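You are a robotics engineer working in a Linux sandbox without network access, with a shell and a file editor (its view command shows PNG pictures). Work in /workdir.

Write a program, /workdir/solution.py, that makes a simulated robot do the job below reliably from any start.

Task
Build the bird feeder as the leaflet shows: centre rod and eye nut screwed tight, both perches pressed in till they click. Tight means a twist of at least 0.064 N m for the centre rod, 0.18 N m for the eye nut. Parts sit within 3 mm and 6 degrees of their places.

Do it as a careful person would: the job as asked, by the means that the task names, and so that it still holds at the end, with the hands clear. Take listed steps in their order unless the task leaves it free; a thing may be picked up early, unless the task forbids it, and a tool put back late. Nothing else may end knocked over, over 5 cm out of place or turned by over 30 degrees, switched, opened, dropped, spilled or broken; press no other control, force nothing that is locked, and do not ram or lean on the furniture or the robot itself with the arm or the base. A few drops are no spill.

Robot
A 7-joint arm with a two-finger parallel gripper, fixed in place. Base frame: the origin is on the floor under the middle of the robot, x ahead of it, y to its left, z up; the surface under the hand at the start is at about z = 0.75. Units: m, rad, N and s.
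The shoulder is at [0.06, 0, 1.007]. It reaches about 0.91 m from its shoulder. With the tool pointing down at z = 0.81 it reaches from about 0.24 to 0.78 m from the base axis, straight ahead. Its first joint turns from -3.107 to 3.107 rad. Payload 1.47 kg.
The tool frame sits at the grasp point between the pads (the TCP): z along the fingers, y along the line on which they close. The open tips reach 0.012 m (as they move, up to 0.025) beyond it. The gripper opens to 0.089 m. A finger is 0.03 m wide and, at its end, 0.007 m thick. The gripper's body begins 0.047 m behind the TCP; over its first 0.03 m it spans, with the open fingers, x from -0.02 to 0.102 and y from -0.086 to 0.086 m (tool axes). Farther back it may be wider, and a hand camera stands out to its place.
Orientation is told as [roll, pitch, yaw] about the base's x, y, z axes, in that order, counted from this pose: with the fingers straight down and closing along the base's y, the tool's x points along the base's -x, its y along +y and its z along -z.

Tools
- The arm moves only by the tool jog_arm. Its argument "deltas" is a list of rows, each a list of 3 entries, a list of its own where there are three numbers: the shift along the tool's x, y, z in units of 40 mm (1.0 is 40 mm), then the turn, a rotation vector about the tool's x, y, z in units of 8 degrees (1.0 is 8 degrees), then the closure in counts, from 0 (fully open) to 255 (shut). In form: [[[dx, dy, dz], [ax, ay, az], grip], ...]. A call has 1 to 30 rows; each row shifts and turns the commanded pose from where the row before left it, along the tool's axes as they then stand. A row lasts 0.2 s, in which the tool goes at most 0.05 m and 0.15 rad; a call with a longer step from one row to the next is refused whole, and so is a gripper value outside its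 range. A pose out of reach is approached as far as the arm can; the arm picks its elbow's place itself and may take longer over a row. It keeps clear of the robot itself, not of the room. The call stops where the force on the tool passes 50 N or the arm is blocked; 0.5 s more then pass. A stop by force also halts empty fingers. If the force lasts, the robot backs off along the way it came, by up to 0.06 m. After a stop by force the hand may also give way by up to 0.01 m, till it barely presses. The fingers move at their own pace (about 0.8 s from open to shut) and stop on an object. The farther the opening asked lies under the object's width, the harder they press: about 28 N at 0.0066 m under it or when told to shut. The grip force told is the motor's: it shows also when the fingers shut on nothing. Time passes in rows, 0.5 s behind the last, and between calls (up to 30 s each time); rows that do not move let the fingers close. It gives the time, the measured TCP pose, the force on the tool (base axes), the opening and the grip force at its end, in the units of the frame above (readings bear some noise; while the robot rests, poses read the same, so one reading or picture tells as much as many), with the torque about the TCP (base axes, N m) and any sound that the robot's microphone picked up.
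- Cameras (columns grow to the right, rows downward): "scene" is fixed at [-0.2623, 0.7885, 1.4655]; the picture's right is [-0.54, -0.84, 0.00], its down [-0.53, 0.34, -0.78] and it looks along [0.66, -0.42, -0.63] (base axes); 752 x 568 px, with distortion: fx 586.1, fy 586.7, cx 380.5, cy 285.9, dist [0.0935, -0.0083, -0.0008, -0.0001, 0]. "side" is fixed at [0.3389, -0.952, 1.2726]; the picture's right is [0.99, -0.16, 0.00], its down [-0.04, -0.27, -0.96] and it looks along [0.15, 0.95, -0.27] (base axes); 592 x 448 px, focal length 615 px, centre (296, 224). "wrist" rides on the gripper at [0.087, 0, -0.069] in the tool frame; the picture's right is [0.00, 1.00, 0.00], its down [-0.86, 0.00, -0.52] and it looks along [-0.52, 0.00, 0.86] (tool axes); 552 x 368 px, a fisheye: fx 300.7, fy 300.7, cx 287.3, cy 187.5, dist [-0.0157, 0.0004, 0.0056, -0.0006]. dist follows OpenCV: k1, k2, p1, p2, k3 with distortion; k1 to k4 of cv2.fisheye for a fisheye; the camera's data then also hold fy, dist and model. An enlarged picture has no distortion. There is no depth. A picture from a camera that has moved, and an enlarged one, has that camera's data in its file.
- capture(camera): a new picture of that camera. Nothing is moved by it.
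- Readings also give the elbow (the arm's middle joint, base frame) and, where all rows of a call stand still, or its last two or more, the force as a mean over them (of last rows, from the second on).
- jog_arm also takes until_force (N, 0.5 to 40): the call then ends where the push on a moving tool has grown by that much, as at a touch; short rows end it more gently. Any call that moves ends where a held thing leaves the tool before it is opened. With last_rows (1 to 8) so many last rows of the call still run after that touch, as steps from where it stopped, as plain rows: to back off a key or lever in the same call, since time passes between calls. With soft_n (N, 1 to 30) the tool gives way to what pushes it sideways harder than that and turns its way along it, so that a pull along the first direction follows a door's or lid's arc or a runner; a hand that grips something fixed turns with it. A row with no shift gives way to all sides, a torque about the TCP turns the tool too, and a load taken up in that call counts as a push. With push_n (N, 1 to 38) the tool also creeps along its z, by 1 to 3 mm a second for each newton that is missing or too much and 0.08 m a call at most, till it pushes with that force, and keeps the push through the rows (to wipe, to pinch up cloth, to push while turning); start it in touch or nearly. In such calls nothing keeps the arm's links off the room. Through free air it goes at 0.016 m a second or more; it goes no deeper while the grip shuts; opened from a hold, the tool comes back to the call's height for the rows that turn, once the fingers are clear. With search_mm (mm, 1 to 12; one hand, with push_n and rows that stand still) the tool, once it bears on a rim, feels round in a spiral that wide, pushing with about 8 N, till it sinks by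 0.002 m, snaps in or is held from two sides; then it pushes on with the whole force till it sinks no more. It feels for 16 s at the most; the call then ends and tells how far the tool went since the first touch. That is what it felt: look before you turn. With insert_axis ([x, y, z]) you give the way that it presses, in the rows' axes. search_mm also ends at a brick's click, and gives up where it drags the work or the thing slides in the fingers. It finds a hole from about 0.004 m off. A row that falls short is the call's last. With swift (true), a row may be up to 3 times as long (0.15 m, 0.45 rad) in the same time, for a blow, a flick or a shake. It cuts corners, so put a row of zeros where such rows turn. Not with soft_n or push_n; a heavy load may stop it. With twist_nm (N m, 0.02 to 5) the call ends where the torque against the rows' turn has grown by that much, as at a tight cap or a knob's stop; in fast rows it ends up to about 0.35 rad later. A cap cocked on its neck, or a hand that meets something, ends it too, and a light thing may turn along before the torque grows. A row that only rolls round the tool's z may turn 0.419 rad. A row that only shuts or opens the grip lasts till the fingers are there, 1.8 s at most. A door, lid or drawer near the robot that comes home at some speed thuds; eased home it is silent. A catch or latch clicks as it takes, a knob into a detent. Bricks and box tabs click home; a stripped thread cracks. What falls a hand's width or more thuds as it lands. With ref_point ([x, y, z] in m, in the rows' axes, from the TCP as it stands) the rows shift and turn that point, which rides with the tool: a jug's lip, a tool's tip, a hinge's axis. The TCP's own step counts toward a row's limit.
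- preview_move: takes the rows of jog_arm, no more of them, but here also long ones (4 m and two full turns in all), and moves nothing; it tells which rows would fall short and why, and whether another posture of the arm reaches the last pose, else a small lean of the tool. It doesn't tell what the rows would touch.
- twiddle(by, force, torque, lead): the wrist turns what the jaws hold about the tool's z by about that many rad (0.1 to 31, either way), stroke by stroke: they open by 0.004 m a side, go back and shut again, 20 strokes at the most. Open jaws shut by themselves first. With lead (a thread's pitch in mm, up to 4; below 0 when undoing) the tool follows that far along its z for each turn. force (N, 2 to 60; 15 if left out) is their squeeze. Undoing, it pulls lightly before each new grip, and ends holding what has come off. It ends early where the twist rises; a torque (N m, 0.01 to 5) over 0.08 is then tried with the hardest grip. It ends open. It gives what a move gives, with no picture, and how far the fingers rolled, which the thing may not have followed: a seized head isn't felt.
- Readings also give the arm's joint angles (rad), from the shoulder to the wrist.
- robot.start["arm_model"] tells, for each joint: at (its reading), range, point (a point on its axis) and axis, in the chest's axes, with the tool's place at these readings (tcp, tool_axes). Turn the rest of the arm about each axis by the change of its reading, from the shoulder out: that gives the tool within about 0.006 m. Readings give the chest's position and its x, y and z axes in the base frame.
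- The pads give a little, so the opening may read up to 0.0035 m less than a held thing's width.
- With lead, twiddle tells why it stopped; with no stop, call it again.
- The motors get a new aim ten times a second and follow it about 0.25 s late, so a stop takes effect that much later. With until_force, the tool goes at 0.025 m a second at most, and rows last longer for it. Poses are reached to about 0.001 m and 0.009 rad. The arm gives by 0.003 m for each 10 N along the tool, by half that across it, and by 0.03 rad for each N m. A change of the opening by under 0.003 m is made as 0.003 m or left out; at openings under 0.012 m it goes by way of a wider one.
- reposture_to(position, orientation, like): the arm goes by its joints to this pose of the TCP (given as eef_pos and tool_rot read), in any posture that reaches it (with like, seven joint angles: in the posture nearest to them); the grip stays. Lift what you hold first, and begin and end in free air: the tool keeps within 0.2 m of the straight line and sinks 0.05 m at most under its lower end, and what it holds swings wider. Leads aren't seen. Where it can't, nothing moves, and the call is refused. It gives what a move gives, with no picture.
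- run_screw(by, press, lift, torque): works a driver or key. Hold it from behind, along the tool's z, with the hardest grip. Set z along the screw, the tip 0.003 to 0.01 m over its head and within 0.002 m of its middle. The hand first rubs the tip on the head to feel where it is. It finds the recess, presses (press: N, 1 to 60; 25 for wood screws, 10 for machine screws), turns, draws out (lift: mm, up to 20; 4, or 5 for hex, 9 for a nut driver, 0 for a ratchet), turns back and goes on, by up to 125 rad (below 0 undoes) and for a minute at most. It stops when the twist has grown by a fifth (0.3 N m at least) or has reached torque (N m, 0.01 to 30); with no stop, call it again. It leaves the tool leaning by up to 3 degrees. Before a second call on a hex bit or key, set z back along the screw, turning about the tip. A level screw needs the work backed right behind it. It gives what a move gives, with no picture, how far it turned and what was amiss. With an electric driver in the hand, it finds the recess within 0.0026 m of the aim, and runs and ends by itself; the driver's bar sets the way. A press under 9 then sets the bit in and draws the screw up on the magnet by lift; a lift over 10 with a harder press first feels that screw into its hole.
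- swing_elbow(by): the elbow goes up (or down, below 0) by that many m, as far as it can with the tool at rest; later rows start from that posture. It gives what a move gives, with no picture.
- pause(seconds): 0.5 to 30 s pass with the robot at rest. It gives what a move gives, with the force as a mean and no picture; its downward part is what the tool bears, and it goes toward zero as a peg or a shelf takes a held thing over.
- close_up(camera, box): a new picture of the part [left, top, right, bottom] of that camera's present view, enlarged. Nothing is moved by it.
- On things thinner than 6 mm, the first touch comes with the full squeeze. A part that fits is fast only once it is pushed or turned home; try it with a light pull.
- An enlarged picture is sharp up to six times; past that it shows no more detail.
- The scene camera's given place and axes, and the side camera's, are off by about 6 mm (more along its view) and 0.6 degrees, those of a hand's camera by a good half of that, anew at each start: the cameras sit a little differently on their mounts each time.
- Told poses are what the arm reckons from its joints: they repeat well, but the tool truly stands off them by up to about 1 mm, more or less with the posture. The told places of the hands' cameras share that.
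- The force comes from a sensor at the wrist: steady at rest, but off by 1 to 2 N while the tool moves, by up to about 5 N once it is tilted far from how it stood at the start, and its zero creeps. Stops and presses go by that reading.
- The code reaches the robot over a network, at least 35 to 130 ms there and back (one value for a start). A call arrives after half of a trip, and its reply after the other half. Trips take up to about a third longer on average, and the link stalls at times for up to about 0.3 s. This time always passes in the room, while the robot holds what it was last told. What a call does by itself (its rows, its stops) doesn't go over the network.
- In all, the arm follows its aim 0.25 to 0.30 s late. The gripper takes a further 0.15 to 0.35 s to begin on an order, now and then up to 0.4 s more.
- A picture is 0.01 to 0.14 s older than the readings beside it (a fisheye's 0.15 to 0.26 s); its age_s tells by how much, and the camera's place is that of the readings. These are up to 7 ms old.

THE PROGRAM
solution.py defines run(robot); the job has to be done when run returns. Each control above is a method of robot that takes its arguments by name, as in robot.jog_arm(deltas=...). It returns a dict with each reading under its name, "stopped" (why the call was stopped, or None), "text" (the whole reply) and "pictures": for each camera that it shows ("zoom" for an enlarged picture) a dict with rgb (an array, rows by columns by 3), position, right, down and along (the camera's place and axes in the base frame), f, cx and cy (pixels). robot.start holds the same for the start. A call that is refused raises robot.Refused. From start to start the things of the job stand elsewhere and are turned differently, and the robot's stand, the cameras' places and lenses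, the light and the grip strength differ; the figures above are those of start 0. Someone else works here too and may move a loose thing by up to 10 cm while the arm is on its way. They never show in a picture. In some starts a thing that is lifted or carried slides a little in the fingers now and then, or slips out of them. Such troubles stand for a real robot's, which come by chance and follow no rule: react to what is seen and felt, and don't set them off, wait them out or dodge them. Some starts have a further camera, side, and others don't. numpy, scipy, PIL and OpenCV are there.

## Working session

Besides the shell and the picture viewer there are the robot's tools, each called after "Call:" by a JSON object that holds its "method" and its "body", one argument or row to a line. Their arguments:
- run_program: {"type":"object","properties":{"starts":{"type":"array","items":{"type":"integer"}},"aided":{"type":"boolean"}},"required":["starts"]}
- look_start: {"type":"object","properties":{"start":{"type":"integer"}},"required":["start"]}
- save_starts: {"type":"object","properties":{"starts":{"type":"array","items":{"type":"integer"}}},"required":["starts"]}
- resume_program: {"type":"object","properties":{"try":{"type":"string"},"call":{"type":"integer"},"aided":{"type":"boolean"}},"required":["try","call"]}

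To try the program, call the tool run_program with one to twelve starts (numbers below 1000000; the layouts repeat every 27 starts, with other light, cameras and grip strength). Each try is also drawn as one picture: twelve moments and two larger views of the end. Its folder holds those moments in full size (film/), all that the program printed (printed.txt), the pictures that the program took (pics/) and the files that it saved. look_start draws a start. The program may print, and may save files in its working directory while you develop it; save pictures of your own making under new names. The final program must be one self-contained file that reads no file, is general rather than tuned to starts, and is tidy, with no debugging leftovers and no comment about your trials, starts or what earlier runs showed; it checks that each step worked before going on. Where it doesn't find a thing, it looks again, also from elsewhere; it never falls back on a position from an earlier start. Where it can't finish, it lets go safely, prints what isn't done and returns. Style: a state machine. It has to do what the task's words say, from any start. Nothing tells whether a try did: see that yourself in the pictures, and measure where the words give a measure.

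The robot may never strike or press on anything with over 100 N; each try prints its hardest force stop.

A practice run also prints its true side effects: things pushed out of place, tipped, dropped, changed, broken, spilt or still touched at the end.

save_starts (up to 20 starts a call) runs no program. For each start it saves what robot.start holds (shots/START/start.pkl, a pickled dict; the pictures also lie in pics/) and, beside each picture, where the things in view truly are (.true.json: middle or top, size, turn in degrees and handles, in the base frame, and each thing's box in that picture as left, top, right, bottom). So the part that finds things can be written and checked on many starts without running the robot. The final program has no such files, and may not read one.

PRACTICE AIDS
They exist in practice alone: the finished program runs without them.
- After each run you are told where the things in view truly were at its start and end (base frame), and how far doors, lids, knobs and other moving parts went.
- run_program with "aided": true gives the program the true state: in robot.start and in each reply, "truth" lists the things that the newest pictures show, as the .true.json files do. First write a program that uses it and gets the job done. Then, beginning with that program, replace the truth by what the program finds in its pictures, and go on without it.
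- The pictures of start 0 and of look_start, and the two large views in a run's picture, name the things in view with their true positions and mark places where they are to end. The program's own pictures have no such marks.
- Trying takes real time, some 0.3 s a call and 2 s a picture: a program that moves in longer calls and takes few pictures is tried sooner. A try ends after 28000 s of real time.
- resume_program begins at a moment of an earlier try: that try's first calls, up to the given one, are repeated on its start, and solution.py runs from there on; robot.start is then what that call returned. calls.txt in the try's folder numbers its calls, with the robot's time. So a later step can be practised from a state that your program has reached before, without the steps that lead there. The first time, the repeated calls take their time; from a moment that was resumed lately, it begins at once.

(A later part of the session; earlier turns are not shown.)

```bash
cd /workdir/dev && cat src/b_shapes.py
```

```text
# ----------------------------------------------------------------------------------------------
# The kit and the gripper. The board's frame lies on its top, under the middle of the feeder floor;
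# x points to the rack of the trough boards. A part's frame lies in the middle of its foot.
# ----------------------------------------------------------------------------------------------
FLOOR_TOP = 18.0
TABLE_TOP = -12.0
TABLE_EDGE = -204.0
GROOVE_LIP = 97.8
WIDE_OPEN = 88.8
SIDES = (-1, 1)
DOWN = turn(np.pi * Y)
HALF_TURN = turn(np.pi * Z)
PADS = shift(10 * Z)


def floor_shape():
    shape = Shape().box(0, 0, 0, 240, 190, FLOOR_TOP, drawn=False)
    shape.loop(rectangle(0, 0, FLOOR_TOP, 240.6, 190.6)).loop(rectangle(0, 0, FLOOR_TOP, 88.4, 36.4))
    for side in SIDES:
        shape.loop(rectangle(side * 56, 0, FLOOR_TOP, 12.4, 60.4))
        shape.loop(rectangle(0, side * 59, FLOOR_TOP, 124.4, 6.4))
        shape.loop(ring((side * 94, 0, FLOOR_TOP), 17.2, count=36))
    return shape


def fittings_shape():
    """The racks, rests, pegs and fences on the board, and the clips on the floor."""
    shape = Shape().box(-295, -10, 0, 106, 75, 15.3).box(-295, 103, 0, 122, 58, 13.5).box(300, -115, 0, 138, 58, 11)
    shape.box(-175, 40, 0, 5, 5, 8, drawn=False).box(-175, -105, 0, 5, 5, 15, drawn=False)
    for side in SIDES:
        shape.loop(rectangle(-295 + side * 40, -10, 15.3, 12.9, 60.8))
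        shape.loop(rectangle(-295, 103 + side * 20, 13.5, 109.5, 4))
        shape.loop(rectangle(300, -115 + side * 20, 11, 126, 7))
        shape.box(side * 127, 0, 0, 11.6, 113.6, 8.3).box(0, side * 102, 0, 144, 11.6, 8.3)
        for other in SIDES:
            shape.box(side * 50, other * 84.2, FLOOR_TOP, 5.5, 15.9, 14)
            shape.box(310 + side * 50, -27 + other * 18, 0, 6, 17, 14, drawn=False)
    return shape


def leaflet_shape():
    """The leaflet on its easel, with the middle of its foot as origin."""
    top = 300 * np.array([0, np.sin(rad(30)), np.cos(rad(30))])
    face = np.array([(-211, 0, 0), (211, 0, 0), top + 211 * X, top - 211 * X])
    return Shape().loop(face).hull(face, face[2:] * (1, 1.3, 0))


def rod_shape():
    shape = Shape().cylinder((0, 0, 0), (0, 0, 105), 5.9).cylinder((0, 0, 105), (0, 0, 146), 3, ends=False)
    return shape.loop(ring((0, 0, 147), 2.25, count=12))


def across_y(x, profile):
    """The outline, at this x, of which the profile gives the half with y above zero."""
    return [(x, y, z) for y, z in profile] + [(x, -y, z) for y, z in profile[::-1]]


def wedge_shape():
    return Shape().prism(across_y(-44, [(18, 0), (18, 21.5), (8, 36)]), 88 * X).loop(ring((0, 0, 36), 6.5))


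def gable_shape():
    shape = Shape().prism(across_y(-6, [(45, 12), (45, 86.5), (8, 108)]), 12 * X).box(0, 0, 0, 12, 60, 12)
    for side in SIDES:
        shape.loop(np.array([(6, side * y, z) for y, z in [(32.15, 25.4), (35.85, 25.4), (35.85, 91.8), (32.15, 94)]]))
    return shape


def cup_shape():
    return Shape().cylinder((0, 0, 0), (0, 0, 32), 17).loop(ring((0, 0, 32), 15, count=32))


def roof_shape():
    shape = Shape().box(0, 0, 33, 164, 16, 24, drawn=False).loop(rectangle(0, 0, 57, 164, 16))
    for side in SIDES:
        plate = [(8, 39.2), (64, 6.7), (63.6, 0), (8, 32.8)]
        shape.prism([(-82, side * y, z) for y, z in plate], 164 * X)
        shape.lines += [((end * 82, side * 8, 39.2), (end * 82, side * 8, 57)) for end in SIDES]
    return shape.loop(ring((0, 0, 57), 3.4, count=12))


def nut_shape():
    shape = Shape().cylinder((0, 0, 0), (0, 0, 16), 9)
    bends = ring((0, 0, 30.3), 13.6, Y, 12)
    for a, b in zip(bends, np.roll(bends, 1, axis=0)):
        shape.cylinder(a, b, 2.8, ends=False)
    return shape.loop(ring((0, 0, 0), 3, count=12))


def tip_depth(gap):
    """How far the finger tips reach beyond the tool's origin."""
    return np.sqrt(55 ** 2 - (gap / 2 - 9) ** 2) - 30.1


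@functools.cache
def hand_shape(gap):
    """The gripper with its camera and the wrist, in the tool's frame."""
    shape = Shape()
    swing = turn(-X * (np.arcsin((gap / 2 - 9) / 55) + np.arcsin(9 / 55)))
    finger, knuckle = shift(0, gap / 2, tip_depth(gap)), shift(0, 35, -91) @ swing
    links = [(finger, 16, [(0, 0), (6.3, 0), (6.3, -39), (0, -39)]),
             (finger, 8, [(6, -6), (13.2, -8.3), (13.2, -40), (6, -40)]),
             (finger, 14, [(5, -40), (14, -41), (16.5, -44), (16.5, -52), (5, -52)]),
             (finger, 10, [(11, -41), (13, -41), (25, -55), (32, -57), (32, -67), (20, -67)]),
             (knuckle, 6, [(-14, 58), (16, 55), (17, 49), (7, 0), (-7, 0)]),
             (shift(0, 20, -76) @ swing, 14, [(-14, 54), (-4, 54), (6, 0), (-6, 0)])]
    for pose, half_width, profile in links:
        outline = apply(pose, [(-half_width, y, z) for y, z in profile])
        for side in SIDES:
            shape.prism(outline * (1, side, 1), 2 * half_width * X, drawn=False)
    shape.hull(rectangle(4.5, 0, -47, 49, 104), rectangle(0, 0, -155, 74, 104))
    shape.box(-43.5, 0, -120, 23, 60, 40, drawn=False)
    shape.hull(rectangle(92, 0, -66, 34, 26), rectangle(92, 0, -100, 34, 26), rectangle(37, 0, -122, 6, 26))
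    shape.hull(ring((0, 0, -155), 54, count=8), ring((0, 0, -215), 54, count=8))
    return shape.hull(ring((0, 0, -215), 54, count=8), ring((0, 0, -250), 90, count=8), ring((0, 0, -330), 90, count=8))


FLOOR, FITTINGS, LEAFLET = floor_shape(), fittings_shape(), leaflet_shape()
BOARD = Shape().box(0, -5, TABLE_TOP, 820, 330, -TABLE_TOP)
BOARD.lines += [((x, TABLE_EDGE, TABLE_TOP), (x + 200, TABLE_EDGE, TABLE_TOP)) for x in range(-600, 600, 200)]


Grip = collections.namedtuple("Grip", "pose width cost point skew spare", defaults=[np.eye(4), False])
Mark = collections.namedtuple("Mark", "about facing tracks")
Stop = collections.namedtuple("Stop", "put settled")


def joined(lists):
    return [item for items in lists for item in items]


def grips(across, width, point, lean=0, depth=0.0, aside=0.0, cost=0.0):
    """The two tool poses, in a part's frame, whose pads close along `across` on a point.

    The point lies `depth` behind the tips and `aside` off the pads' middle. Without lean (degrees), the
    fingers point down the part's z, or along its x if they close along z.
    """
    upright = frame(point, across, -Z if abs(across[2]) < 0.5 else X)
    pose = upright @ turn(Y * rad(lean)) @ shift(aside, 0, depth - tip_depth(width))
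    return [Grip(pose, width, cost, point), Grip(pose @ HALF_TURN, width, cost, point)]


def corner_grips(across, width, corner, lean, cost=0.0):
    """Grips by the place of the pads' lowest corner, or without lean by the middle of their tips."""
    return grips(across, width, corner, lean, aside=16 * np.sign(lean), cost=cost)


FULL = [(9, 0, 0), (4.5, 0, 1)]
SCANT = FULL + [(2, 0, 3)] + [(depth, side * (16 - depth), 8 / depth) for depth in (3.5, 2.3, 1.5) for side in SIDES]


def spare_grips(across, width, points, holds=SCANT, cost=2.0):
    """Grips from all round on points, of which the first are the best, for a part that lies awkwardly.

    Each hold gives a depth, how far aside, and a cost.
    """
    return [grip._replace(spare=True) for rank, point in enumerate(points) for lean in range(0, 360, 15)
            for depth, aside, more in holds
            for grip in grips(across, width, point, lean, depth, aside, cost + 0.4 * rank + more)]


class Kind:
    """A sort of part: its shape and colour, the turns that leave it alike, how it rests, and its grips.

    A round part has an axis. A mark tells apart two poses with the same outline: its tracks lead out of a dark
    hollow in steps of 1 mm. A part that can't stand on its end by itself has nooks on the board that hold it up.
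    It may be found in a shaky rest, but is not left in one.
    """

    def __init__(self, shape, colour, twins, rests, grips, axis=None, mark=None, nooks=(), shaky=()):
        self.shape, self.colour, self.twins, self.offered = shape, colour, twins, grips
        self.plain_grips = [grip for grip in grips if not grip.spare]
        self.rests = [raised(rest, -apply(rest, shape.corners)[:, 2].min()) for rest in (*rests, *shaky)]
        self.steady_rests = self.rests[:len(rests)]
        self.axis, self.mark, self.nooks = axis, mark, nooks

    def grips(self):
        """The plain grips, and those of the spare ones in which nothing but the pads comes near the part."""
        return [grip for grip in self.offered if not grip.spare
                or hand_shape(round(grip.width + 4)).room(self.shape, inverse(grip.pose), 1.0) >= 1.0]

    def headings(self, rest, count):
        """A resting pose turned about the vertical, in all the ways that differ."""
        poses = []
        for pose in turns_about(Z, count):
            if not any(self.error(pose @ rest, other)[1] < 0.01 for other in poses):
                poses.append(pose @ rest)
        return poses

    def error(self, pose, place):
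        """How far the part's middle is from that of a place, and how much it is turned from it."""
        likeness = max(np.trace(place[:3, :3].T @ pose[:3, :3] @ twin[:3, :3]) for twin in self.twins)
        distance = np.linalg.norm(apply(pose, self.shape.centre) - apply(place, self.shape.centre))
        return distance, np.arccos(np.clip((likeness - 1) / 2, -1, 1))

    def squared(self, pose):
        """The same pose, with a round part rolled so that its y is level."""
        if self.axis is None:
            return pose
        return pose @ turn(self.axis * np.arctan2(-pose[2, 1], pose[2, :3] @ np.cross(self.axis, Y)))


def turns_about(axis, count):
    return [turn(axis * 2 * np.pi * k / count) for k in range(count)]


def slab_twins(height):
    return [about(height / 2 * Z, np.pi * axis) for axis in (0 * X, Z, X, Y)]


def on_end(slot, yaw, length, height, leans):
    """The nook of a slab that stands on its end in a slot; it is let go at the first lean and sinks to the second."""
    upright = shift(-height / 2, 0, length / 2) @ turn(Y * rad(90))
    return Stop(*(shift(*slot) @ turn(Z * rad(yaw)) @ turn(-X * rad(lean)) @ upright for lean in leans))


UPRIGHT, ON_SIDE, ON_END = np.eye(4), turn(X * rad(90)), turn(-Y * rad(90))

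ROD = Kind(rod_shape(), "grey", turns_about(Z, 24), [UPRIGHT, ON_SIDE],
           grips(Y, 12, (0, 0, 80)) + spare_grips(Y, 12, np.outer((60, 78, 42, 95, 25), Z)), axis=Z)

WEDGE_RESTS = [UPRIGHT, ON_END, ON_SIDE, turn(X * rad(124.6)), DOWN]
WEDGE = Kind(wedge_shape(), "wood", turns_about(Z, 2), WEDGE_RESTS, joined(
    [corner_grips(Y, 36, (x, 0, 6.5), lean, cost=x / 60) for x in (22, 30, 37) for lean in (15, 25, 35, 45)]
    + [grips(Y, 36, (x, 0, 6), cost=x / 40) for x in (0, 25)]
    + [grips(Y, 36, (x, 0, 14), lean, depth=6, cost=1) for x, lean in ((24, 70), (24, 90), (24, 135), (0, 180))]
    + [grips(Z, 36, (x, 0, 18), side * lean, depth=depth, cost=1)
       for side in SIDES for x, lean, depth in ((-24, 45, 4), (-24, 60, 4), (0, 90, 2), (0, 90, 8))]
    + [spare_grips(Y, 36, [(0, 0, 11), (20, 0, 11), (36, 0, 11)], FULL),
       spare_grips(Z, 36, [(14, 0, 18), (34, 0, 18)], FULL)]))

GABLE_RESTS = [UPRIGHT, DOWN, ON_END, inverse(ON_END)] + [turn(X * rad(tilt)) for tilt in (90, -90, 149.8, -149.8)]
GROOVES = Mark(HALF_TURN, X, np.array([[(6, y + side * step, z) for step in range(-4, 8)]
                                       for y in (-34, 34) for z in range(35, 86, 5) for side in SIDES]))
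GABLE = Kind(gable_shape(), "wood", [UPRIGHT], GABLE_RESTS, joined(
    [grips(X, 12, (0, y, z), lean, cost=abs(y) / 60 + (z - 80) / 30)
     for y in (-18, 0, 18) for z in (80, 86, 92) for lean in (-20, 0, 20)]
    + [grips(X, 12, (0, y, z), lean, cost=2) for y in (-15, 0, 15) for z in (66, 78) for lean in (-40, -30, 30, 40)]
    + [spare_grips(X, 12, [(0, 0, 55), *ring((0, 0, 55), 28, X, 8)], FULL[:1]),
       spare_grips(Y, 60, [(0, 0, 3), (0, 0, 6), (3, 0, 5), (-3, 0, 5)])]), mark=GROOVES)

PANE = Kind(Shape().box(0, 0, 0, 107, 3, 60), "blue", slab_twins(60), [ON_SIDE], joined(
    [corner_grips(Y, 3, (x, 0, z), lean, cost=abs(x) / 60 + (z - 40) / 20 + 2 * (lean > 36))
     for x in (0, 14, 22, 28) for z in (40, 45, 50) for lean in (0, 12, 24, 36, 48)]
    + [spare_grips(Y, 3, [(0, 0, 30), (20, 0, 30), (0, 0, 48), (40, 0, 30), (25, 0, 48), (42, 0, 48)], FULL[:1]),
       spare_grips(Z, 60, [(x, y, 30) for x in (0, 18, 36) for y in (0, 1.1)])]),
    nooks=[on_end((x, 59 * np.cos(rad(yaw)), 6), yaw, 107, 60, (6, 15)) for x in (0, -25, 25) for yaw in (0, 180)])

TROUGH = Kind(Shape().box(0, 0, 0, 124, 6, 28), "green", slab_twins(28), [UPRIGHT, ON_SIDE], joined(
    [grips(Y, 6, (x, 0, 10 + 16 * np.sin(rad(lean))), lean, cost=(x - 66) / 4)
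     for x in (66, 68, 70) for lean in (15, 20, 25, 30)]
    + [spare_grips(Y, 6, [(x, 0, z) for x in (0, 25, 50) for z in (14, 20)], FULL),
       spare_grips(Z, 28, [(x, y, 14) for x in (0, 22, 44) for y in (0, 2.4)])]),
    nooks=[on_end((x, -10, 4), yaw, 124, 28, (10, 28)) for x in (-255, -335) for yaw in (90, -90)])

MOUTH = Mark(shift(0, 0, 32) @ DOWN, Z, np.stack([ring(32 * Z, radius) for radius in range(9, 19)], 1))
CUP = Kind(cup_shape(), "gold", turns_about(Z, 24), [UPRIGHT, ON_SIDE, DOWN], joined(
    [grips(Y, 34, (0, 0, 14))]
    + [corner_grips(Y, 34, (x, 0, 11.5), lean, cost=0.3)
       for x, lean in ((15, 15), (13, 28), (11, 36), (8, 45), (5, 54), (3, 62))]
    + [grips(Y, 34, (0, 0, 16), lean, depth=depth) for lean, depth in ((90, 9), (135, 4), (180, 4))]
    + [grips(Z, 32, (0, 0, 16), depth=9, cost=0.5), spare_grips(Y, 34, np.outer((16, 24, 8), Z), FULL)]),
    axis=Z, mark=MOUTH)

PERCH = Kind(Shape().cylinder(-85 * X, 85 * X, 4.5), "wood",
             [half @ roll for half in turns_about(Z, 2) for roll in turns_about(X, 36)], [UPRIGHT],
             grips(Y, 9, (0, 0, 0), depth=6) + grips(Y, 9, (0, 0, 0), depth=3.5, cost=1)
             + spare_grips(Y, 9, np.outer((0, 25, 50, 72), X)), axis=X)
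FINGERTIPS = grips(X, 0, (0, 0, 0), depth=-4.5) + grips(Y, 0, (0, 0, 0), depth=-4.5, cost=2)

ROOF = Kind(roof_shape(), "green", turns_about(Z, 2), [UPRIGHT, ON_END, turn(-X * rad(138))], [
    grip._replace(skew=about(41.5 * Z, X * rad(skew)))
    for x in (0, 20, 40, 60) for lean in (0, 12, 24, 36) for skew in (0, -7, 7, -14, 14)
    for grip in corner_grips(Y, 16, (x, 0, 41.5), lean, cost=x / 40 + abs(skew) / 2)]
    + spare_grips(Y, 16, [(x, 0, 48) for x in (0, 35, 68)], FULL[1:])
    + spare_grips((0, 0.504, 0.864), 5.6, [(x, 45, 14.4) for x in (0, 30, -30, 62, -62)], FULL))

NUT = Kind(nut_shape(), "gold", turns_about(Z, 2), [UPRIGHT, turn(X * rad(102.5))], joined(
    [grips(Y, 5.6, (0, 0, 19))]
    + [grips(X, 32.8, (0, 0, 30.3), lean, depth=edge, aside=edge - 16, cost=5 - edge)
       for lean in (35, 42, 50, 58, 65) for edge in (3.2, 4, 5)]
    + [grips((np.cos(roll), np.sin(roll), 0), 18, (0, 0, -3), 90, depth=depth, cost=7 - depth)
       for roll in rad([-15, 0, 15]) for depth in (7, 4)]
    + [spare_grips(across, 18, [8 * Z], [(7, 0, 0), *SCANT[1:5]]) for across in ring((0, 0, 0), 1, count=12)[:6]]
    + [spare_grips(X, 32.8, [30.3 * Z], SCANT[:5]), spare_grips(Y, 5.6, [30.3 * Z], FULL),
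       spare_grips(Z, 46.7, [23.35 * Z], SCANT[:2] + SCANT[3:5] + [(5, side * 7, 0.7) for side in SIDES])]),
    shaky=[ON_SIDE @ turn(Z * roll) for roll in rad([0, -27, 27])])


class Part:
    """One part: where it is to end, and where it is thought to be, both in the board's frame.

    On its way down it can first touch at `entry` above its place, and it is let go at `release` above it.
    A part with a thread is tight at `twist`, in N m. In a seat it can tilt by about `sway` degrees round its x.
    It keeps the grips that have failed on it, and the places where it has lain for another grip.
    """

    def __init__(self, name, kind, place, entry, release=0.0, rack=None, twist=0.0):
        self.name, self.kind, self.shape = name, kind, kind.shape
        self.place, self.release, self.rim, self.twist = place, release, entry - release, twist
        self.pose = self.rack = rack
        self.sway = 0.1 if kind is TROUGH else 3.0
        self.fast = self.fitted = self.doubted = False
        self.fumbled, self.visited = [], []

    def offset(self):
        return apply(self.pose, self.shape.centre) - apply(self.place, self.shape.centre)

    def near(self, pose, seat):
        """Whether a pose is about that of a seat, which is the part's place or its rack."""
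        return seat is not None and np.less(self.kind.error(pose, seat), (20, np.inf if self.twist else rad(12))).all()

    def seats(self):
        return [self.place] if self.rack is None else [self.place, self.rack]

    def seated(self, pose):
        return any(self.near(pose, seat) for seat in self.seats())

    def engaged(self):
        """Whether it has been put on its thread or its clips."""
        return np.linalg.norm(self.offset()[:2]) < 4 and self.offset()[2] < self.release + 3

    def sits(self):
        distance, angle = self.kind.error(self.pose, self.place)
        return distance < 2.4 and angle < rad(5)


def kit():
    """The parts in the leaflet's order."""
    return [Part("centre rod", ROD, shift(0, 0, 6.5), 15, 6, rack=shift(-175, -105, 0), twist=0.064),
            Part("seed wedge", WEDGE, shift(0, 0, 6), 147, 7),
            Part("first gable wall", GABLE, shift(56, 0, 6) @ HALF_TURN, 12, rack=shift(-255, -10, 4) @ HALF_TURN),
            Part("second gable wall", GABLE, shift(-56, 0, 6), 12, rack=shift(-335, -10, 4)),
            Part("first pane", PANE, shift(0, 34, 32), 69, rack=shift(-295, 83, 4)),
            Part("second pane", PANE, shift(0, -34, 32), 69, rack=shift(-295, 123, 4)),
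            Part("first trough board", TROUGH, shift(0, 59, 6), 12, 5, rack=shift(300, -95, 4)),
            Part("second trough board", TROUGH, shift(0, -59, 6), 12, 5, rack=shift(300, -135, 4)),
            Part("first seed cup", CUP, shift(94, 0, 6), 12, 1),
            Part("second seed cup", CUP, shift(-94, 0, 6), 12, 1),
            Part("first perch", PERCH, shift(0, 84.2, 30.5), 6.5, 3.5, rack=shift(310, -9, 12.5)),
            Part("second perch", PERCH, shift(0, -84.2, 30.5), 6.5, 3.5, rack=shift(310, -45, 12.5)),
            Part("roof", ROOF, shift(0, 0, 82.3), 38),
            Part("eye nut", NUT, shift(0, 0, 139.5), 14, 6, twist=0.18)]
```

```bash
cd /workdir/dev && cat src/g_eyes.py src/f_world.py; ls /workdir /workdir/runs 2>/dev/null | tail -30
```

```text
# ----------------------------------------------------------------------------------------------
# The cameras
# ----------------------------------------------------------------------------------------------
class Eyes:
    """Takes pictures with the hand camera, whose true place on its mount it works out, and with the fixed ones."""

    def __init__(self, robot, arm, bench, pilot):
        self.robot, self.arm, self.bench, self.pilot = robot, arm, bench, pilot
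        self.lenses = robot.start["pictures"]
        self.mount = inverse(arm.pose) @ View(self.lenses["wrist"]).pose
        self.correction = np.eye(4)
        self.fixed = {name: View(picture) for name, picture in self.lenses.items() if name != "wrist"}

    def hand_view(self, picture):
        fingers = Shape()
        fingers.solids = hand_shape(round(self.arm.gap)).solids[:12]
        picture = {**picture, "position": apply(self.arm.pose, self.mount[:3, 3]) / 1000}
        return View(picture, self.correction, [(fingers, self.arm.pose)])

    def wide(self):
        self.arm.calm()
        return self.hand_view(self.robot.capture(camera="wrist")["pictures"]["wrist"])

    def enlarged(self, camera, pixels, margin):
        """An enlarged picture of the part of a camera's view that holds these pixels."""
        size = np.array(self.lenses[camera]["rgb"].shape[1::-1])
        low, high = np.clip([pixels.min(0) - margin, pixels.max(0) + margin], 0, size)
        half = np.maximum((high - low) / 2, 46)
        middle = np.clip((low + high) / 2, half, size - half)
        box = np.concatenate([middle - half, middle + half]).round().astype(int).tolist()
        return self.robot.close_up(camera=camera, box=box)["pictures"]["zoom"]

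    def close(self, points, margin=8):
        """An enlarged picture of these points from the hand camera."""
        self.arm.calm()
        lens = self.lenses["wrist"]
        local = apply(inverse(self.arm.pose @ self.mount), points)
        sideways = np.linalg.norm(local[:, :2], axis=1, keepdims=True) + 1e-9
        pixels = local[:, :2] / sideways * np.arctan2(sideways, local[:, 2:]) * lens["f"] + (lens["cx"], lens["cy"])
        return self.hand_view(self.enlarged("wrist", pixels, margin))

    def from_the_room(self, points=None):
        """Pictures from the fixed cameras, whole or enlarged round the points."""
        self.arm.calm()
        views = []
        for camera, whole in self.fixed.items():
            if points is None:
                picture = self.robot.capture(camera=camera)["pictures"][camera]
            else:
                picture = self.enlarged(camera, whole.project(points), 12)
            views.append(View(picture, inverse(whole.told) @ whole.pose, self.arm.body()))
        return views

    def standpoint(self, target, distance, azimuth, slant):
        """The tool's pose with the camera looking at a target, towards an azimuth and so far off the vertical."""
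        along = pointing(azimuth, slant)
        return frame(target - distance * along, pointing(azimuth, slant + np.pi / 2), along) @ inverse(self.mount)

    def go_to_see(self, target, distance, azimuth, slant, most=180):
        """Brings the camera before a target, as near to the wanted direction as the arm can. Says whether it could."""
        veers = [veer for veer in (0, 15, -15, 30, -30, 50, -50, 75, -75, 110, -110, 180) if abs(veer) <= most]
        choices = itertools.product(veers, (0, -15, 15, 30), (0, 60))
        for veer, dip, back in sorted(choices, key=lambda c: abs(c[0]) + 1.5 * abs(c[1]) + 0.5 * c[2]):
            tool = self.standpoint(target, distance + back, azimuth + rad(veer), slant + rad(dip))
            if self.pilot.can_stand(tool, 25):
                with contextlib.suppress(Short):
                    self.pilot.travel(tool)
                    return True
                break
        return False

    def look_at(self, centre, shape, azimuth, slant, most=180):
        """A close picture, in a list, of a shape with its middle at this point; no picture if the arm can't."""
        if self.go_to_see(centre, 190 + 1.3 * shape.radius, azimuth, slant, most):
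            return [self.close(ball(centre, shape.radius + 8), 4)]
        return []

    def look_round(self, centre, shape, count=2):
        """Close pictures of a shape from above and from one or two sides."""
        return joined(self.look_at(centre, shape, heading(centre) + rad(azimuth), rad(slant))
                      for azimuth, slant in ((140, 10), (220, 38), (110, 40))[:count])

    def floor_in(self, view):
        """The floor as one picture shows it; it is looked for anew if it is not plainly about where it was."""
        board, doubt = self.bench.board, (8, 8, 10, 1, 1, 1.5)
        seen = fit(FLOOR, board, [view], doubt)
        found = None if seen.share > 0.85 else find_floor([view], board[2, 3])
        if found is None:
            return seen
        return fit(FLOOR, min(found, found @ HALF_TURN, key=lambda pose: apart(pose, board)[1]), [view], doubt)

    def calibrate(self, views, height_known):
        """Fits the board's pose and the camera's place on its mount to pictures of the floor from all round.

        Returns by how much the pictures still disagree.
        """
        start = self.bench.board
        spread = np.array([30, 30, 0.1 if height_known else 30, 0.002, 0.002, 0.1, 4, 4, 8, 0.008, 0.008, 0.008])
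        sights = [(view, self.floor_in(view)) for view in views]
        trace("shares", [round(float(seen.share), 2) for _, seen in sights])
        marks = FLOOR.corners[FLOOR.corners[:, 2] > 1]
        sights = [(view, apply(inverse(view.pose) @ seen.pose, marks)) for view, seen in sights if seen.share > 0.75]
        if len(sights) < 3:
            raise Setback("the floor is not seen well enough")

        def misses(guess):
            errors = []
            for view, found in sights:
                expected = apply(inverse(view.told @ motion(guess[6:])) @ start @ motion(guess[:6]), marks)
                errors.append((expected[:, :2] * found[:, 2:] / expected[:, 2:] - found[:, :2]).ravel() / 0.3)
            return np.concatenate([*errors, guess / spread])

        best = least_squares(misses, np.zeros(12), x_scale=spread, loss="soft_l1").x
        best = least_squares(misses, best, x_scale=spread, loss="cauchy").x
        self.bench.board, self.correction = start @ motion(best[:6]), motion(best[6:])
        for view in views:
            view.pose = view.told @ self.correction
        return 0.3 * np.median(np.abs(misses(best)[:-12]))

    def calibrate_room(self):
        """Moves the fixed cameras so that they see the floor where it is, and does without those that don't."""
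        board, fixed = self.bench.board, {}
        for (camera, whole), view in zip(self.fixed.items(), self.from_the_room(apply(board, FLOOR.corners))):
            seen = fit(FLOOR, board, [view], (14, 14, 10, 0.5, 0.5, 0.7), self.bench.things(FLOOR, BOARD))
            trace("room", camera, seen.share, seen.length, deg6(difference(board, seen.pose)))
            if seen.share > 0.55 and seen.length > 30:
                whole.pose = whole.told @ inverse(view.told) @ board @ inverse(seen.pose) @ view.pose
                fixed[camera] = whole
        self.fixed = fixed

    def show_to_room(self):
        """Holds what is in the fingers up, with its face to a fixed camera, if the arm can."""
        for whole, place, veer, lean in itertools.product(
                self.fixed.values(), ((0, -60, 230), (0, -60, 280), (0, 0, 280)), rad([0, 25, -25]), rad([25, 10])):
            spot = apply(self.bench.board, place)
            azimuth = heading(whole.eye - spot) + veer
            face = pointing(azimuth, lean + np.pi / 2)
            tool = frame(spot, face * np.copysign(1, face @ self.arm.aim[:3, 1]), pointing(azimuth, lean))
            if whole.shows(whole.project(ball(spot, 90))).all() and self.pilot.can_stand(tool, 20):
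                return self.pilot.travel(tool)


# ----------------------------------------------------------------------------------------------
# The bench, and ways across it
# ----------------------------------------------------------------------------------------------
class Relief:
    """A map of how high things stand, which errs on the low side near their edges."""

    CELL, REACH = 3, np.array([600, 360])

    def __init__(self, board, things):
        self.board = board
        cells = np.stack(np.meshgrid(*[np.arange(-reach, reach, self.CELL) for reach in self.REACH], TABLE_TOP), -1)
        shares = first_hit(things, apply(board, 1e5 * Z), apply(board, cells.reshape(-1, 3))).reshape(cells.shape[:2])
        self.map = cv2.erode(board[2, 3] + TABLE_TOP + (1 - shares) * 1e5, np.ones((3, 3), np.uint8))

    def heights(self, points):
        local = apply(inverse(self.board), points)[..., :2]
        cells = (np.clip(local + self.REACH, 0, 2 * self.REACH - self.CELL) / self.CELL + 0.5).astype(int)
        return self.map[cells[..., 1], cells[..., 0]]


class Bench:
    """What is known of the things before the robot."""

    HEIGHT = 762.0

    def __init__(self):
        self.board = self.leaflet = None
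        self.drift = np.eye(4)
        self.parts = kit()

    def pose(self, part):
        return self.board @ part.pose

    def note(self, part, pose):
        part.pose = inverse(self.board) @ pose

    def follow_floor(self, pose):
        """Moves the board's frame along with the floor, which has some play, while all that is not on it stays."""
        back = inverse(pose) @ self.board
        self.board = pose
        self.drift, self.leaflet = back @ self.drift, None if self.leaflet is None else back @ self.leaflet
        for part in self.parts:
            part.rack = None if part.rack is None else back @ part.rack
            if part.pose is not None and not part.near(part.pose, part.place):
                part.pose = back @ part.pose

    def things(self, *skipped):
        """Shapes with their poses in the base frame."""
        if self.board is None:
            return []
        things = [(shape, self.board if shape is FLOOR else self.board @ self.drift)
                  for shape in (BOARD, FLOOR, FITTINGS) if shape not in skipped]
        things += [(part.shape, self.pose(part)) for part in self.parts
                   if part.pose is not None and part not in skipped]
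        return things + ([] if self.leaflet is None else [(LEAFLET, self.board @ self.leaflet)])

    @property
    def level(self):
        return self.HEIGHT if self.board is None else self.board[2, 3]

    def holds(self, points):
        """Whether points lie on the board or so near it that a part may be there."""
        local = apply(inverse(self.board), points)
        return (np.abs(local[..., 0]) < 560) & (np.abs(local[..., 1] - 45) < 295)

    def coloured(self, colour):
        """The shapes that have a colour."""
        shapes = [part.shape for part in self.parts if part.kind.colour == colour]
        return shapes + {"wood": [FLOOR], "grey": [FITTINGS], "blue": [FITTINGS]}.get(colour, [])

    def ground(self, point):
        """The height of the surface under a point."""
        x, y, _ = apply(inverse(self.board), point)
        top = FLOOR_TOP if abs(x) < 120 and abs(y) < 95 else 0 if abs(x) < 410 and abs(y + 5) < 165 else TABLE_TOP
        return self.level + top

    def laid_flat(self, kind, pose):
        """A part's pose on the surface under it, in the resting pose that is nearest."""
        up = max(((pose @ twin)[:3, :3] @ rest[2, :3] for twin in kind.twins for rest in kind.rests), key=Z.dot)
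        centre = apply(pose, kind.shape.centre)
        pose = about(centre, unit(np.cross(up, Z)) * angle_between(up, Z)) @ pose
        return raised(pose, self.ground(centre) - apply(pose, kind.shape.corners)[:, 2].min())

    def room(self, shape, pose, things, limit, table=True):
        """How far a shape stays from the things and the table, counted up to the limit."""
        if table:
            limit = min(limit, apply(pose, shape.corners)[:, 2].min() - self.level - TABLE_TOP)
        back = inverse(pose)
        for other, place in things:
            if limit <= 0:
                break
            limit = shape.room(other, back @ place, limit)
        return limit


class Pilot:
    """Takes the hand, and what it holds, across the bench."""

    CLEARANCES = (65.0, 100.0, 175.0, 235.0)

    def __init__(self, arm, bench):
        self.arm, self.bench = arm, bench
        self.load, self.held = None, None

    def bodies(self):
        """The shapes that ride with the tool, with their poses in its frame."""
        bodies = [(hand_shape(round(self.arm.gap)), np.eye(4))]
        return bodies + ([] if self.load is None else [(self.load.shape, self.held)])

    def room(self, tool, limit=15.0):
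        things = self.bench.things(self.load)
        for shape, pose in self.bodies():
            limit = self.bench.room(shape, tool @ pose, things, limit)
        return limit

    def is_free(self, way):
        """Whether a way keeps its distance from all things, but for straight above its ends."""
        poses = steps(way, 12.0, 0.12)
        gone = np.cumsum([0] + [np.linalg.norm((b - a)[:2, 3]) + 100 * apart(a, b)[1]
                                for a, b in itertools.pairwise(poses)])
        first, last = (min(self.room(pose), 4) - 1.5 for pose in (poses[0], poses[-1]))
        needs = np.minimum(12.0, np.minimum(first + 0.2 * gone, last + 0.2 * (gone[-1] - gone)))
        return all(self.room(pose, need + 0.1) >= need for pose, need in zip(poses, needs) if need > 0)

    def overhead(self, pose, clearance):
        """A pose above this one with all that the arm carries so high over the board, if the arm reaches it."""
        lowest = min(apply(pose @ place, shape.corners)[:, 2].min() for shape, place in self.bodies())
        return self.arm.over(pose, self.bench.level + clearance - lowest)

    def ways(self, start, goal):
        if np.linalg.norm((goal - start)[:2, 3]) < 50 and apart(start, goal)[1] < 0.5:
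            yield [goal]
        across = self.arm.route(start, goal)
        for clearance in self.CLEARANCES[self.load is None:]:
            yield [self.overhead(pose, clearance) for pose in [start, *across]] + [goal]
        middle = shift(np.append(400 * unit((start + goal)[:2, 3]), self.bench.level + 300))
        for turned in (start, goal):
            middle[:3, :3] = turned[:3, :3]
            if self.arm.kinematics.solve(middle) is not None:
                across = self.arm.route(start, middle) + self.arm.route(middle, goal)
                yield [self.overhead(pose, self.CLEARANCES[2]) for pose in [start, *across]] + [goal]

    def can_stand(self, tool, room):
        return self.arm.kinematics.solve(tool) is not None and self.room(tool, room) >= room

    def open_to(self, gap):
        """Sets the opening of the empty fingers, higher up if they have no room for it here."""
        arm, things, height = self.arm, self.bench.things(), 0
        hands = [hand_shape(round(opening)) for opening in np.linspace(arm.gap, gap, 4)[1:]]
        while height < 120 and any(self.bench.room(hand, raised(arm.aim, height), things, 3) < 3 for hand in hands):
            height += 20
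        if height:
            arm.rise(height)
        arm.set_gap(gap)

    def travel(self, goal):
        start = self.arm.aim
        for way in self.ways(start, goal):
            if self.is_free([start, *way]):
                if len(way) > 1 and self.room(way[-2], 20) >= 20:
                    self.arm.move(*way[:-1])
                    self.arm.untwist()
                    way = way[-1:]
                return self.arm.move(*way)
        raise Setback("there is no free way")


031_start2705
031_start2709
031_start2715
031_start2716
031_start2721
031_start2726
032_start2702
032_start2704
032_start2706
032_start2709
032_start2715
032_start2722
032_start2723
032_start2725
033_start2700
033_start2701
033_start2707
033_start2708
033_start2710
033_start2711
033_start2712
033_start2722
034_start2711
034_start2713
034_start2714
034_start2717
034_start2718
034_start2719
034_start2720
034_start2722
```

```bash
cd /workdir/dev && cat src/c_vision.py src/d_arm.py
```

```text
# ----------------------------------------------------------------------------------------------
# Fitting shapes to pictures
# ----------------------------------------------------------------------------------------------
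class View:
    """A picture without distortion, the pose of its camera, and the things that block its sight."""

    def __init__(self, picture, correction=np.eye(4), blockers=()):
        self.rgb, self.focal, self.centre = picture["rgb"], picture["f"], np.array([picture["cx"], picture["cy"]])
        if "dist" in picture:
            self.straighten(picture)
        self.told = frame(np.array(picture["position"]) * 1000, picture["down"], picture["along"])
        self.pose = self.told @ correction
        self.blockers = list(blockers)
        self.size = np.array(self.rgb.shape[1::-1])
        self.smooth = cv2.GaussianBlur(self.rgb.astype(np.float32), (0, 0), 0.8)
        self.tones = np.log(self.smooth + 25)

    def straighten(self, picture):
        fisheye = picture.get("model") == "fisheye"
        size = np.array(self.rgb.shape[1::-1])
        lens = np.array([[self.focal, 0, self.centre[0]], [0, picture["fy"], self.centre[1]], [0, 0, 1]])
        if fisheye:
            self.centre, rest = self.focal * np.tan(np.array([self.centre, size - self.centre]) / self.focal)
            size = (self.centre + rest).astype(int)
        flat = np.array([[self.focal, 0, self.centre[0]], [0, self.focal, self.centre[1]], [0, 0, 1]])
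        maps = (cv2.fisheye if fisheye else cv2).initUndistortRectifyMap(
            lens, np.array(picture["dist"], float), np.eye(3), flat, size.tolist(), cv2.CV_32FC1)
        self.rgb = cv2.remap(self.rgb, *maps, cv2.INTER_LINEAR, borderMode=cv2.BORDER_REPLICATE)

    @property
    def eye(self):
        return self.pose[:3, 3]

    def project(self, points):
        local = apply(inverse(self.pose), points)
        return local[..., :2] / np.maximum(local[..., 2:], 1.0) * self.focal + self.centre

    def shows(self, pixels, margin=0):
        return ((pixels >= margin) & (pixels <= self.size - 1 - margin)).all(-1)

    def colours(self, points):
        """The colours that the picture has at these points; nan where it does not show them."""
        pixels = self.project(points)
        columns, rows = np.moveaxis(np.clip(pixels.round(), 0, self.size - 1).astype(int), -1, 0)
        return np.where(self.shows(pixels)[..., None], self.smooth[rows, columns], np.nan)

    def rays(self, pixels):
        flat = (np.asarray(pixels, float) - self.centre) / self.focal
        return np.concatenate([flat, np.ones_like(flat[..., :1])], -1) @ self.pose[:3, :3].T

    def on_level(self, pixels, height):
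        """Where the rays through these pixels meet a level plane."""
        rays = self.rays(pixels)
        return self.eye + rays * ((height - self.eye[2]) / np.minimum(rays[..., 2:], -1e-3))

    def sees(self, points, others):
        return first_hit([*self.blockers, *others], self.eye, points, 0.3) == 1

    def silhouette(self, shape, pose):
        mask = np.zeros(self.rgb.shape[:2], np.uint8)
        place = inverse(self.pose) @ pose
        for solid in shape.solids:
            corners = apply(place, solid.corners)
            corners = corners[corners[:, 2] > 8]
            if len(corners) > 2:
                pixels = np.clip(corners[:, :2] / corners[:, 2:] * self.focal + self.centre, -8000, 8000)
                cv2.fillConvexPoly(mask, cv2.convexHull((4 * pixels).round().astype(np.int32)), 1, shift=2)
        return mask

    def tint(self, colour):
        """How much each pixel has of a colour, from 0 to 1."""
        red, green, blue = np.moveaxis(np.log(self.smooth + 6), -1, 0)
        warm, yellow = red - green, green - blue
        margins = {"wood": [warm + yellow - 0.55, 2 * (warm - 0.14), 0.6 * warm + 0.45 - yellow],
                   "gold": [yellow - 0.6 * warm - 0.45, warm + 0.12],
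                   "green": [yellow - warm - 0.55, -warm - 0.2],
                   "blue": [2 * (0.15 - yellow), -2 * warm],
                   "grey": [3 * (0.1 - np.abs(warm)), 3 * (0.12 - np.abs(yellow))]}[colour]
        return np.clip(0.5 + np.min(margins, axis=0) / 0.2, 0, 1)

    def reduced(self, focal):
        """The same view with no longer a focal length than this."""
        scale = min(1.0, focal / self.focal)
        rgb = cv2.resize(self.rgb, None, fx=scale, fy=scale, interpolation=cv2.INTER_AREA)
        cx, cy = (self.centre + 0.5) * scale - 0.5
        return View({"rgb": rgb, "f": self.focal * scale, "cx": cx, "cy": cy, "position": self.eye / 1000,
                     "down": self.pose[:3, 1], "along": self.pose[:3, 2]}, blockers=self.blockers)


Sighting = collections.namedtuple("Sighting", "pose share length")


def support(sighting):
    """By how much of its outline a sighting has found more edges than chance would give."""
    return (sighting.share - 0.35) * sighting.length


def nudged(pose, six, pivot):
    """A pose after a small motion that is told in the axes of a pivot, which rides with it."""
    return pose @ pivot @ motion(six) @ inverse(pivot)


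class Probes:
    """Short scans across the visible outlines of a shape, and the edges that they meet."""

    SPACING = 7.0
    FAINT = 0.018

    def __init__(self, shape, pose, view, others, span, pivot=np.eye(4)):
        self.span = span
        eye = apply(inverse(pose), view.eye)
        lines = shape.outline(eye)
        ends = view.project(apply(pose, lines))
        index, share = along_lines(np.linalg.norm(ends[:, 1] - ends[:, 0], axis=1) / self.SPACING)
        points = lines[index, 0] * (1 - share) + lines[index, 1] * share
        pixels = view.project(apply(pose, points))
        keep = view.shows(pixels, 3)
        if keep.any():
            keep[keep] = (shape.entry(eye, points[keep], -0.25) == 1) & view.sees(apply(pose, points[keep]), others)
        self.points, self.pixels, index = points[keep], pixels[keep], index[keep]
        along = ends[index, 1] - ends[index, 0]
        length = np.linalg.norm(along, axis=1, keepdims=True) + 1e-9
        self.worth = np.minimum(length[:, 0] / self.SPACING, 1.0)
        along /= length
        self.across = along[:, ::-1] * (1, -1)
        self.slopes = np.zeros((len(index), 6))
        for k, step in enumerate(np.diag([0.01] * 3 + [1e-4] * 3)):
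            moved = view.project(apply(nudged(pose, step, pivot), self.points))
            self.slopes[:, k] = ((moved - self.pixels) * self.across).sum(1) / step[k]
        self.strength = self.scan(view, along) if len(index) else np.zeros((0, 2 * span + 1))

    def scan(self, view, along):
        steps = np.arange(-self.span - 1, self.span + 2)[None, :, None]
        profile = 0
        for side in (-2.5, 0, 2.5):
            where = ((self.pixels + side * along)[:, None] + steps * self.across[:, None]).astype(np.float32)
            profile += cv2.remap(view.tones, where, None, cv2.INTER_LINEAR, borderMode=cv2.BORDER_REPLICATE) / 3
        change = (profile[:, 2:] - profile[:, :-2]) / 2
        grey = change.mean(2, keepdims=True)
        return np.sqrt(grey[..., 0] ** 2 + 4 * ((change - grey) ** 2).mean(2))

    def peaks(self):
        """For each scan, how much of an edge each pixel is, from 0 to 1."""
        strength = np.pad(self.strength, ((0, 0), (1, 1)), mode="edge")
        top = (self.strength > strength[:, :-2]) & (self.strength >= strength[:, 2:])
        return top * self.strength ** 2 / (self.strength ** 2 + self.FAINT ** 2) * self.worth[:, None]

    def nearest(self, width):
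        """The offset of the edge that each scan meets near its middle, and its weight."""
        peaks = self.peaks()
        steps = np.arange(-self.span, self.span + 1)
        best = np.clip((peaks * self.strength ** 0.5 * np.exp(-0.5 * (steps / width) ** 2)).argmax(1),
                       1, 2 * self.span - 1)
        rows = np.arange(len(best))
        low, mid, high = (self.strength[rows, best + k] for k in (-1, 0, 1))
        fine = np.clip(0.5 * (low - high) / np.minimum(low - 2 * mid + high, -1e-9), -0.5, 0.5)
        return steps[best] + fine, peaks[rows, best]


def search_edges(probes, spread, tries=2500):
    """The motion within the spread that puts the most scans on an edge."""
    span = probes[0].span
    peaks = np.concatenate([probe.peaks() for probe in probes])
    slopes = np.concatenate([probe.slopes for probe in probes])
    thin = len(peaks) // 500 + 1
    peaks, slopes = np.pad(peaks[::thin], ((0, 0), (1, 1))), slopes[::thin]
    rows = np.arange(len(peaks))
    chance = np.random.default_rng(0)
    moves, scale, blur = np.zeros((1, 6)), 0.5, max(span / 9, 1.2)
    while True:
        blurred = gaussian_filter1d(peaks, blur, axis=1, mode="constant") * blur * 2.5
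        blurred = np.tanh(1.3 * blurred)
        blurred[:, [0, -1]] = 0
        fresh = moves[chance.integers(len(moves), size=tries)] + chance.normal(size=(tries, 6)) * spread * scale
        moves = np.concatenate([moves, np.clip(fresh, -1.3 * spread, 1.3 * spread)])
        columns = np.clip(np.rint(moves @ slopes.T).astype(int) + span + 1, 0, 2 * span + 2)
        score = blurred[rows, columns].mean(1) - 0.008 * ((moves / (spread + 1e-9)) ** 2).sum(1)
        moves = moves[np.argsort(-score)[:20]]
        scale, blur, tries = scale * 0.4, max(blur * 0.6, 1.2), 800
        if scale < 0.02:
            return moves[0]


def fit(shape, pose, views, spread, others=(), pivot=np.eye(4), search=True):
    """Moves a shape, by about the spread (mm and degrees, about the pivot), till its outlines lie on edges.

    Returns the pose, the share of the visible outline that found an edge, and the length of that outline.
    """
    spread = np.concatenate([spread[:3], rad(spread[3:])])
    start = pose
    if not views:
        return Sighting(pose, 0.0, 0.0)
    if search:
        probes = [Probes(shape, pose, view, others, 2, pivot) for view in views]
        sway = np.concatenate([np.linalg.norm(probe.slopes * spread, axis=1) for probe in probes])
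        if len(sway) < 10:
            return Sighting(pose, 0.0, 0.0)
        span = int(np.clip(np.percentile(sway, 90) * 1.1, 5, 110))
        probes = [Probes(shape, pose, view, others, span, pivot) for view in views]
        pose = nudged(pose, search_edges(probes, spread), pivot)
    stiffness = 1 / (spread + 1e-6) ** 2
    for width in (3.0, 2.0, 1.5, 1.2, 1.2):
        probes = [Probes(shape, pose, view, others, 6, pivot) for view in views]
        if sum(len(probe.points) for probe in probes) < 10:
            return Sighting(pose, 0.0, 0.0)
        offsets, weights = np.concatenate([probe.nearest(width) for probe in probes], axis=1)
        slopes = np.concatenate([probe.slopes for probe in probes])
        step = settle(slopes, offsets, weights, 0.6 * width, stiffness, difference(start @ pivot, pose @ pivot))
        pose = nudged(pose, step, pivot)
    found = weights * np.exp(-0.5 * ((offsets - slopes @ step) / 1.5) ** 2)
    length = sum(probe.worth.sum() for probe in probes)
    return Sighting(pose, found.sum() / length, length)


def settle(slopes, offsets, weights, width, stiffness, strayed):
    """The step that best explains the offsets, heedless of outliers and drawn back to where it began."""
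    step = np.zeros(len(stiffness))
    for _ in range(4):
        trust = weights / (1 + ((offsets - slopes @ step) / width) ** 2) ** 2
        step = np.linalg.solve(slopes.T * trust @ slopes + np.diag(stiffness),
                               slopes.T * trust @ offsets - stiffness * strayed)
    return step


# ----------------------------------------------------------------------------------------------
# The arm
# ----------------------------------------------------------------------------------------------
class Setback(Exception):
    """A step did not go as planned."""


class Lost(Setback):
    """A part is not where it was thought to be."""


class Short(Setback):
    """The arm has fallen short of its aim, without touching anything."""


class Refusal(Setback):
    """The robot has refused a call, and nothing has moved."""


class Kinematics:
    """The arm's joint model, for telling which poses it reaches and how the wrist has to turn."""

    def __init__(self, start):
        model = start["arm_model"]
        chest = shift(np.array(start["chest position"]) * 1000)
        chest[:3, :3] = np.array(start["chest axes"]).T
        self.zero = np.array(model["at"])
        self.low, self.high = np.array(model["range"]).T
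        self.points = apply(chest, np.array(model["point"]) * 1000)
        self.axes = np.array([unit(chest[:3, :3] @ axis) for axis in model["axis"]])
        self.tool = chest @ frame(np.array(model["tcp"]) * 1000, *model["tool_axes"][1:])

    def forward(self, joints):
        """The tool's pose, and how it moves with each joint."""
        pose = np.eye(4)
        points, axes = np.empty((2, 7, 3))
        for k in range(7):
            points[k], axes[k] = apply(pose, self.points[k]), pose[:3, :3] @ self.axes[k]
            step = turn(self.axes[k] * (joints[k] - self.zero[k]))
            step[:3, 3] = self.points[k] - step[:3, :3] @ self.points[k]
            pose = pose @ step
        pose = pose @ self.tool
        return pose, np.vstack([np.cross(axes, pose[:3, 3] - points).T / 300, axes.T])

    def solve(self, pose, seed=None):
        """Joint angles with the elbow up that reach the pose with room to spare, or None."""
        if seed is None:
            bearing = heading(pose[:3, 3] - 250 * pose[:3, 2] - self.points[0])
            seed = np.array([bearing, 0.4, 0, 1.5, 0, 1.1, 0])
            seed[6] = rotation_vector(inverse(self.forward(seed)[0]) @ pose)[2]
        joints = np.array(seed, float)
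        moving = [0, 1, 3, 4, 5, 6]
        for _ in range(30):
            now, slopes = self.forward(joints)
            error = np.concatenate([(pose - now)[:3, 3] / 300, cv2.Rodrigues(pose[:3, :3] @ now[:3, :3].T)[0][:, 0]])
            if np.linalg.norm(error) < 1e-3:
                joints[6] = (joints[6] + np.pi) % (2 * np.pi) - np.pi
                roomy = (joints > self.low + 0.1).all() and (joints < self.high - 0.1).all()
                return joints if roomy and joints[3] > 0.6 and abs(joints[4]) < 2.0 else None
            slopes = slopes[:, moving]
            step = np.linalg.solve(slopes.T @ slopes + 1e-3 * np.eye(6), slopes.T @ error)
            joints[moving] += step * min(1.0, 0.5 / np.abs(step).max())
        return None


class Arm:
    """Moves the tool to poses and keeps the newest readings."""

    ROW_SHIFT, ROW_TURN, ROWS = 40.0, rad(8), 30

    def __init__(self, robot):
        self.robot = robot
        self.reply = robot.start
        self.kinematics = Kinematics(robot.start)
        self.aim = self.pose
        self.closure = 0
        self.still = True
        self.snapped = False

    @property
    def pose(self):
        pose = shift(np.array(self.reply["eef_pos"]) * 1000)
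        pose[:3, :3] = Rotation.from_euler("xyz", self.reply["tool_rot"]).as_matrix()
        return pose @ DOWN

    @property
    def gap(self):
        return self.reply["finger_gap"] * 1000

    @property
    def force(self):
        return np.array(self.reply.get("mean force", self.reply["wrist_force"]))

    @property
    def twist(self):
        return np.array(self.reply["moment"]) @ self.pose[:3, 2]

    @property
    def joints(self):
        return np.array(self.reply["joint angles"])

    def body(self):
        """The upper arm, the forearm and the hand, as shapes with their poses."""
        shoulder, elbow = self.kinematics.points[0], np.array(self.reply["elbow"]) * 1000
        links = Shape().cylinder(shoulder, elbow, 65).cylinder(elbow, apply(self.pose, -290 * Z), 70)
        return [(links, np.eye(4)), (hand_shape(round(self.gap)), self.pose)]

    def call(self, control, **arguments):
        try:
            self.reply = getattr(self.robot, control)(**arguments)
        except self.robot.Refused as refusal:
            raise Refusal(f"{control} was refused: {refusal}") from refusal
        heard = " ".join(line for line in self.reply["text"].splitlines() if line.startswith("heard"))
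        self.snapped |= "snap" in heard or "click" in heard
        if heard: trace(heard)
        if "left the tool" in (self.reply["stopped"] or ""):
            self.aim, self.still = self.pose, False
            raise Lost("it slipped out of the fingers")
        return self.reply["stopped"]

    def follow(self, waypoints, step=35.0, swing=0.13, **options):
        """Goes straight from waypoint to waypoint. Returns why it stopped early, or None."""
        path = steps([self.aim, *waypoints], step, swing)
        for first in range(0, len(path) - 1, self.ROWS):
            piece = path[first:first + self.ROWS + 1]
            moves = [difference(a, b) for a, b in itertools.pairwise(piece)]
            rows = [[(move[:3] / self.ROW_SHIFT).tolist(), (move[3:] / self.ROW_TURN).tolist(), self.closure]
                    for move in moves]
            stopped = self.call("jog_arm", deltas=rows, **options)
            self.aim = piece[-1]
            self.still = apart(piece[-2], piece[-1])[0] + 100 * apart(piece[-2], piece[-1])[1] < 0.1
            if stopped:
                self.aim = self.nearest_on(piece)
                return stopped
        return None

    def nearest_on(self, path):
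        """Where on a path that was cut short the commanded pose has stayed."""
        pose = self.pose
        poses = [between(a, b, share) for a, b in itertools.pairwise(path) for share in np.linspace(0, 1, 21)]
        nearest = min(poses, key=lambda other: np.dot(apart(pose, other), (1, 100)))
        return nearest if np.dot(apart(pose, nearest), (1, 100)) < 4 else pose

    def move(self, *waypoints, step=35.0, **options):
        """Goes through free air."""
        stopped = self.follow(waypoints, step, **options)
        if stopped:
            raise Setback(f"the arm was stopped: {stopped}")
        distance, angle = apart(self.pose, self.aim)
        if distance > 1.5 or angle > 0.014:
            self.aim = self.pose
            if self.follow(waypoints[-1:], step, **options) or apart(self.pose, waypoints[-1])[0] > 4:
                self.aim = self.pose
                raise Short("the arm does not reach its aim")

    def over(self, pose, height, way=raised):
        """The pose so high over this one, or as high as the arm reaches."""
        while height > 0 and self.kinematics.solve(way(pose, height)) is None:
            height -= 5 if height < 40 else 15
        return way(pose, max(height, 0))

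    def rise(self, height, way=raised):
        self.move(self.over(self.aim, height, way), step=6)

    def rest(self, rows=2, **options):
        return self.follow([self.aim] * rows, **options)

    def calm(self):
        """Lets the arm come to rest, for a picture or a reading."""
        if not self.still:
            self.rest(2)

    def trim(self):
        """Takes the measured pose as the commanded one; only in free air."""
        self.calm()
        self.aim = self.pose

    def feel_for_hole(self, reach):
        """Presses down and feels round in a spiral till what is held sinks in."""
        self.call("jog_arm", deltas=[[[0, 0, 0], [0, 0, 0], self.closure]] * 3, push_n=10, search_mm=reach,
                  insert_axis=(-self.pose[2, :3]).tolist())
        self.aim = self.pose

    def set_gap(self, gap):
        self.closure = int(np.clip(round(255 * (1 - gap / WIDE_OPEN)), 0, 255))
        self.rest(1)

    def untwist(self):
        """Brings an elbow that has drifted aside back over the arm, with the tool staying where it is."""
        pose = self.aim
        while abs(self.joints[2]) > 0.4:
            twist = self.joints[2]
            seed = self.joints - np.clip(twist, -0.5, 0.5) * np.array([-1, 0, 1, 0, 0, 0, 0])
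            joints = self.kinematics.solve(pose, seed)
            if joints is None or abs(joints - self.joints).max() > 1.2:
                return
            try:
                stopped = self.call("reposture_to", position=(pose[:3, 3] / 1000).tolist(), like=joints.tolist(),
                                    orientation=Rotation.from_matrix((pose @ DOWN)[:3, :3]).as_euler("xyz").tolist())
            except Refusal:
                return
            self.aim, self.still = self.pose, False
            if stopped:
                raise Setback(f"the arm was stopped: {stopped}")
            if abs(self.joints[2]) > abs(twist) - 0.1:
                return

    def route(self, start, goal):
        """A straight way on which the tool turns as the joints allow."""
        first, last = self.kinematics.solve(start), self.kinematics.solve(goal)
        if last is None:
            raise Setback("a pose is out of reach")
        first = self.joints if first is None else first
        first[6] += 2 * np.pi * round((self.joints[6] - first[6]) / (2 * np.pi)) * (start is self.aim)
        count = int(max(apart(start, goal)[0] / 35, np.abs(last - first)[4:].max() / 0.12)) + 1
        way = []
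        for share in np.arange(1, count) / count:
            pose = self.kinematics.forward(first + share * (last - first))[0]
            pose[:3, 3] = start[:3, 3] + share * (goal - start)[:3, 3]
            way.append(pose)
        return way + [goal]
```

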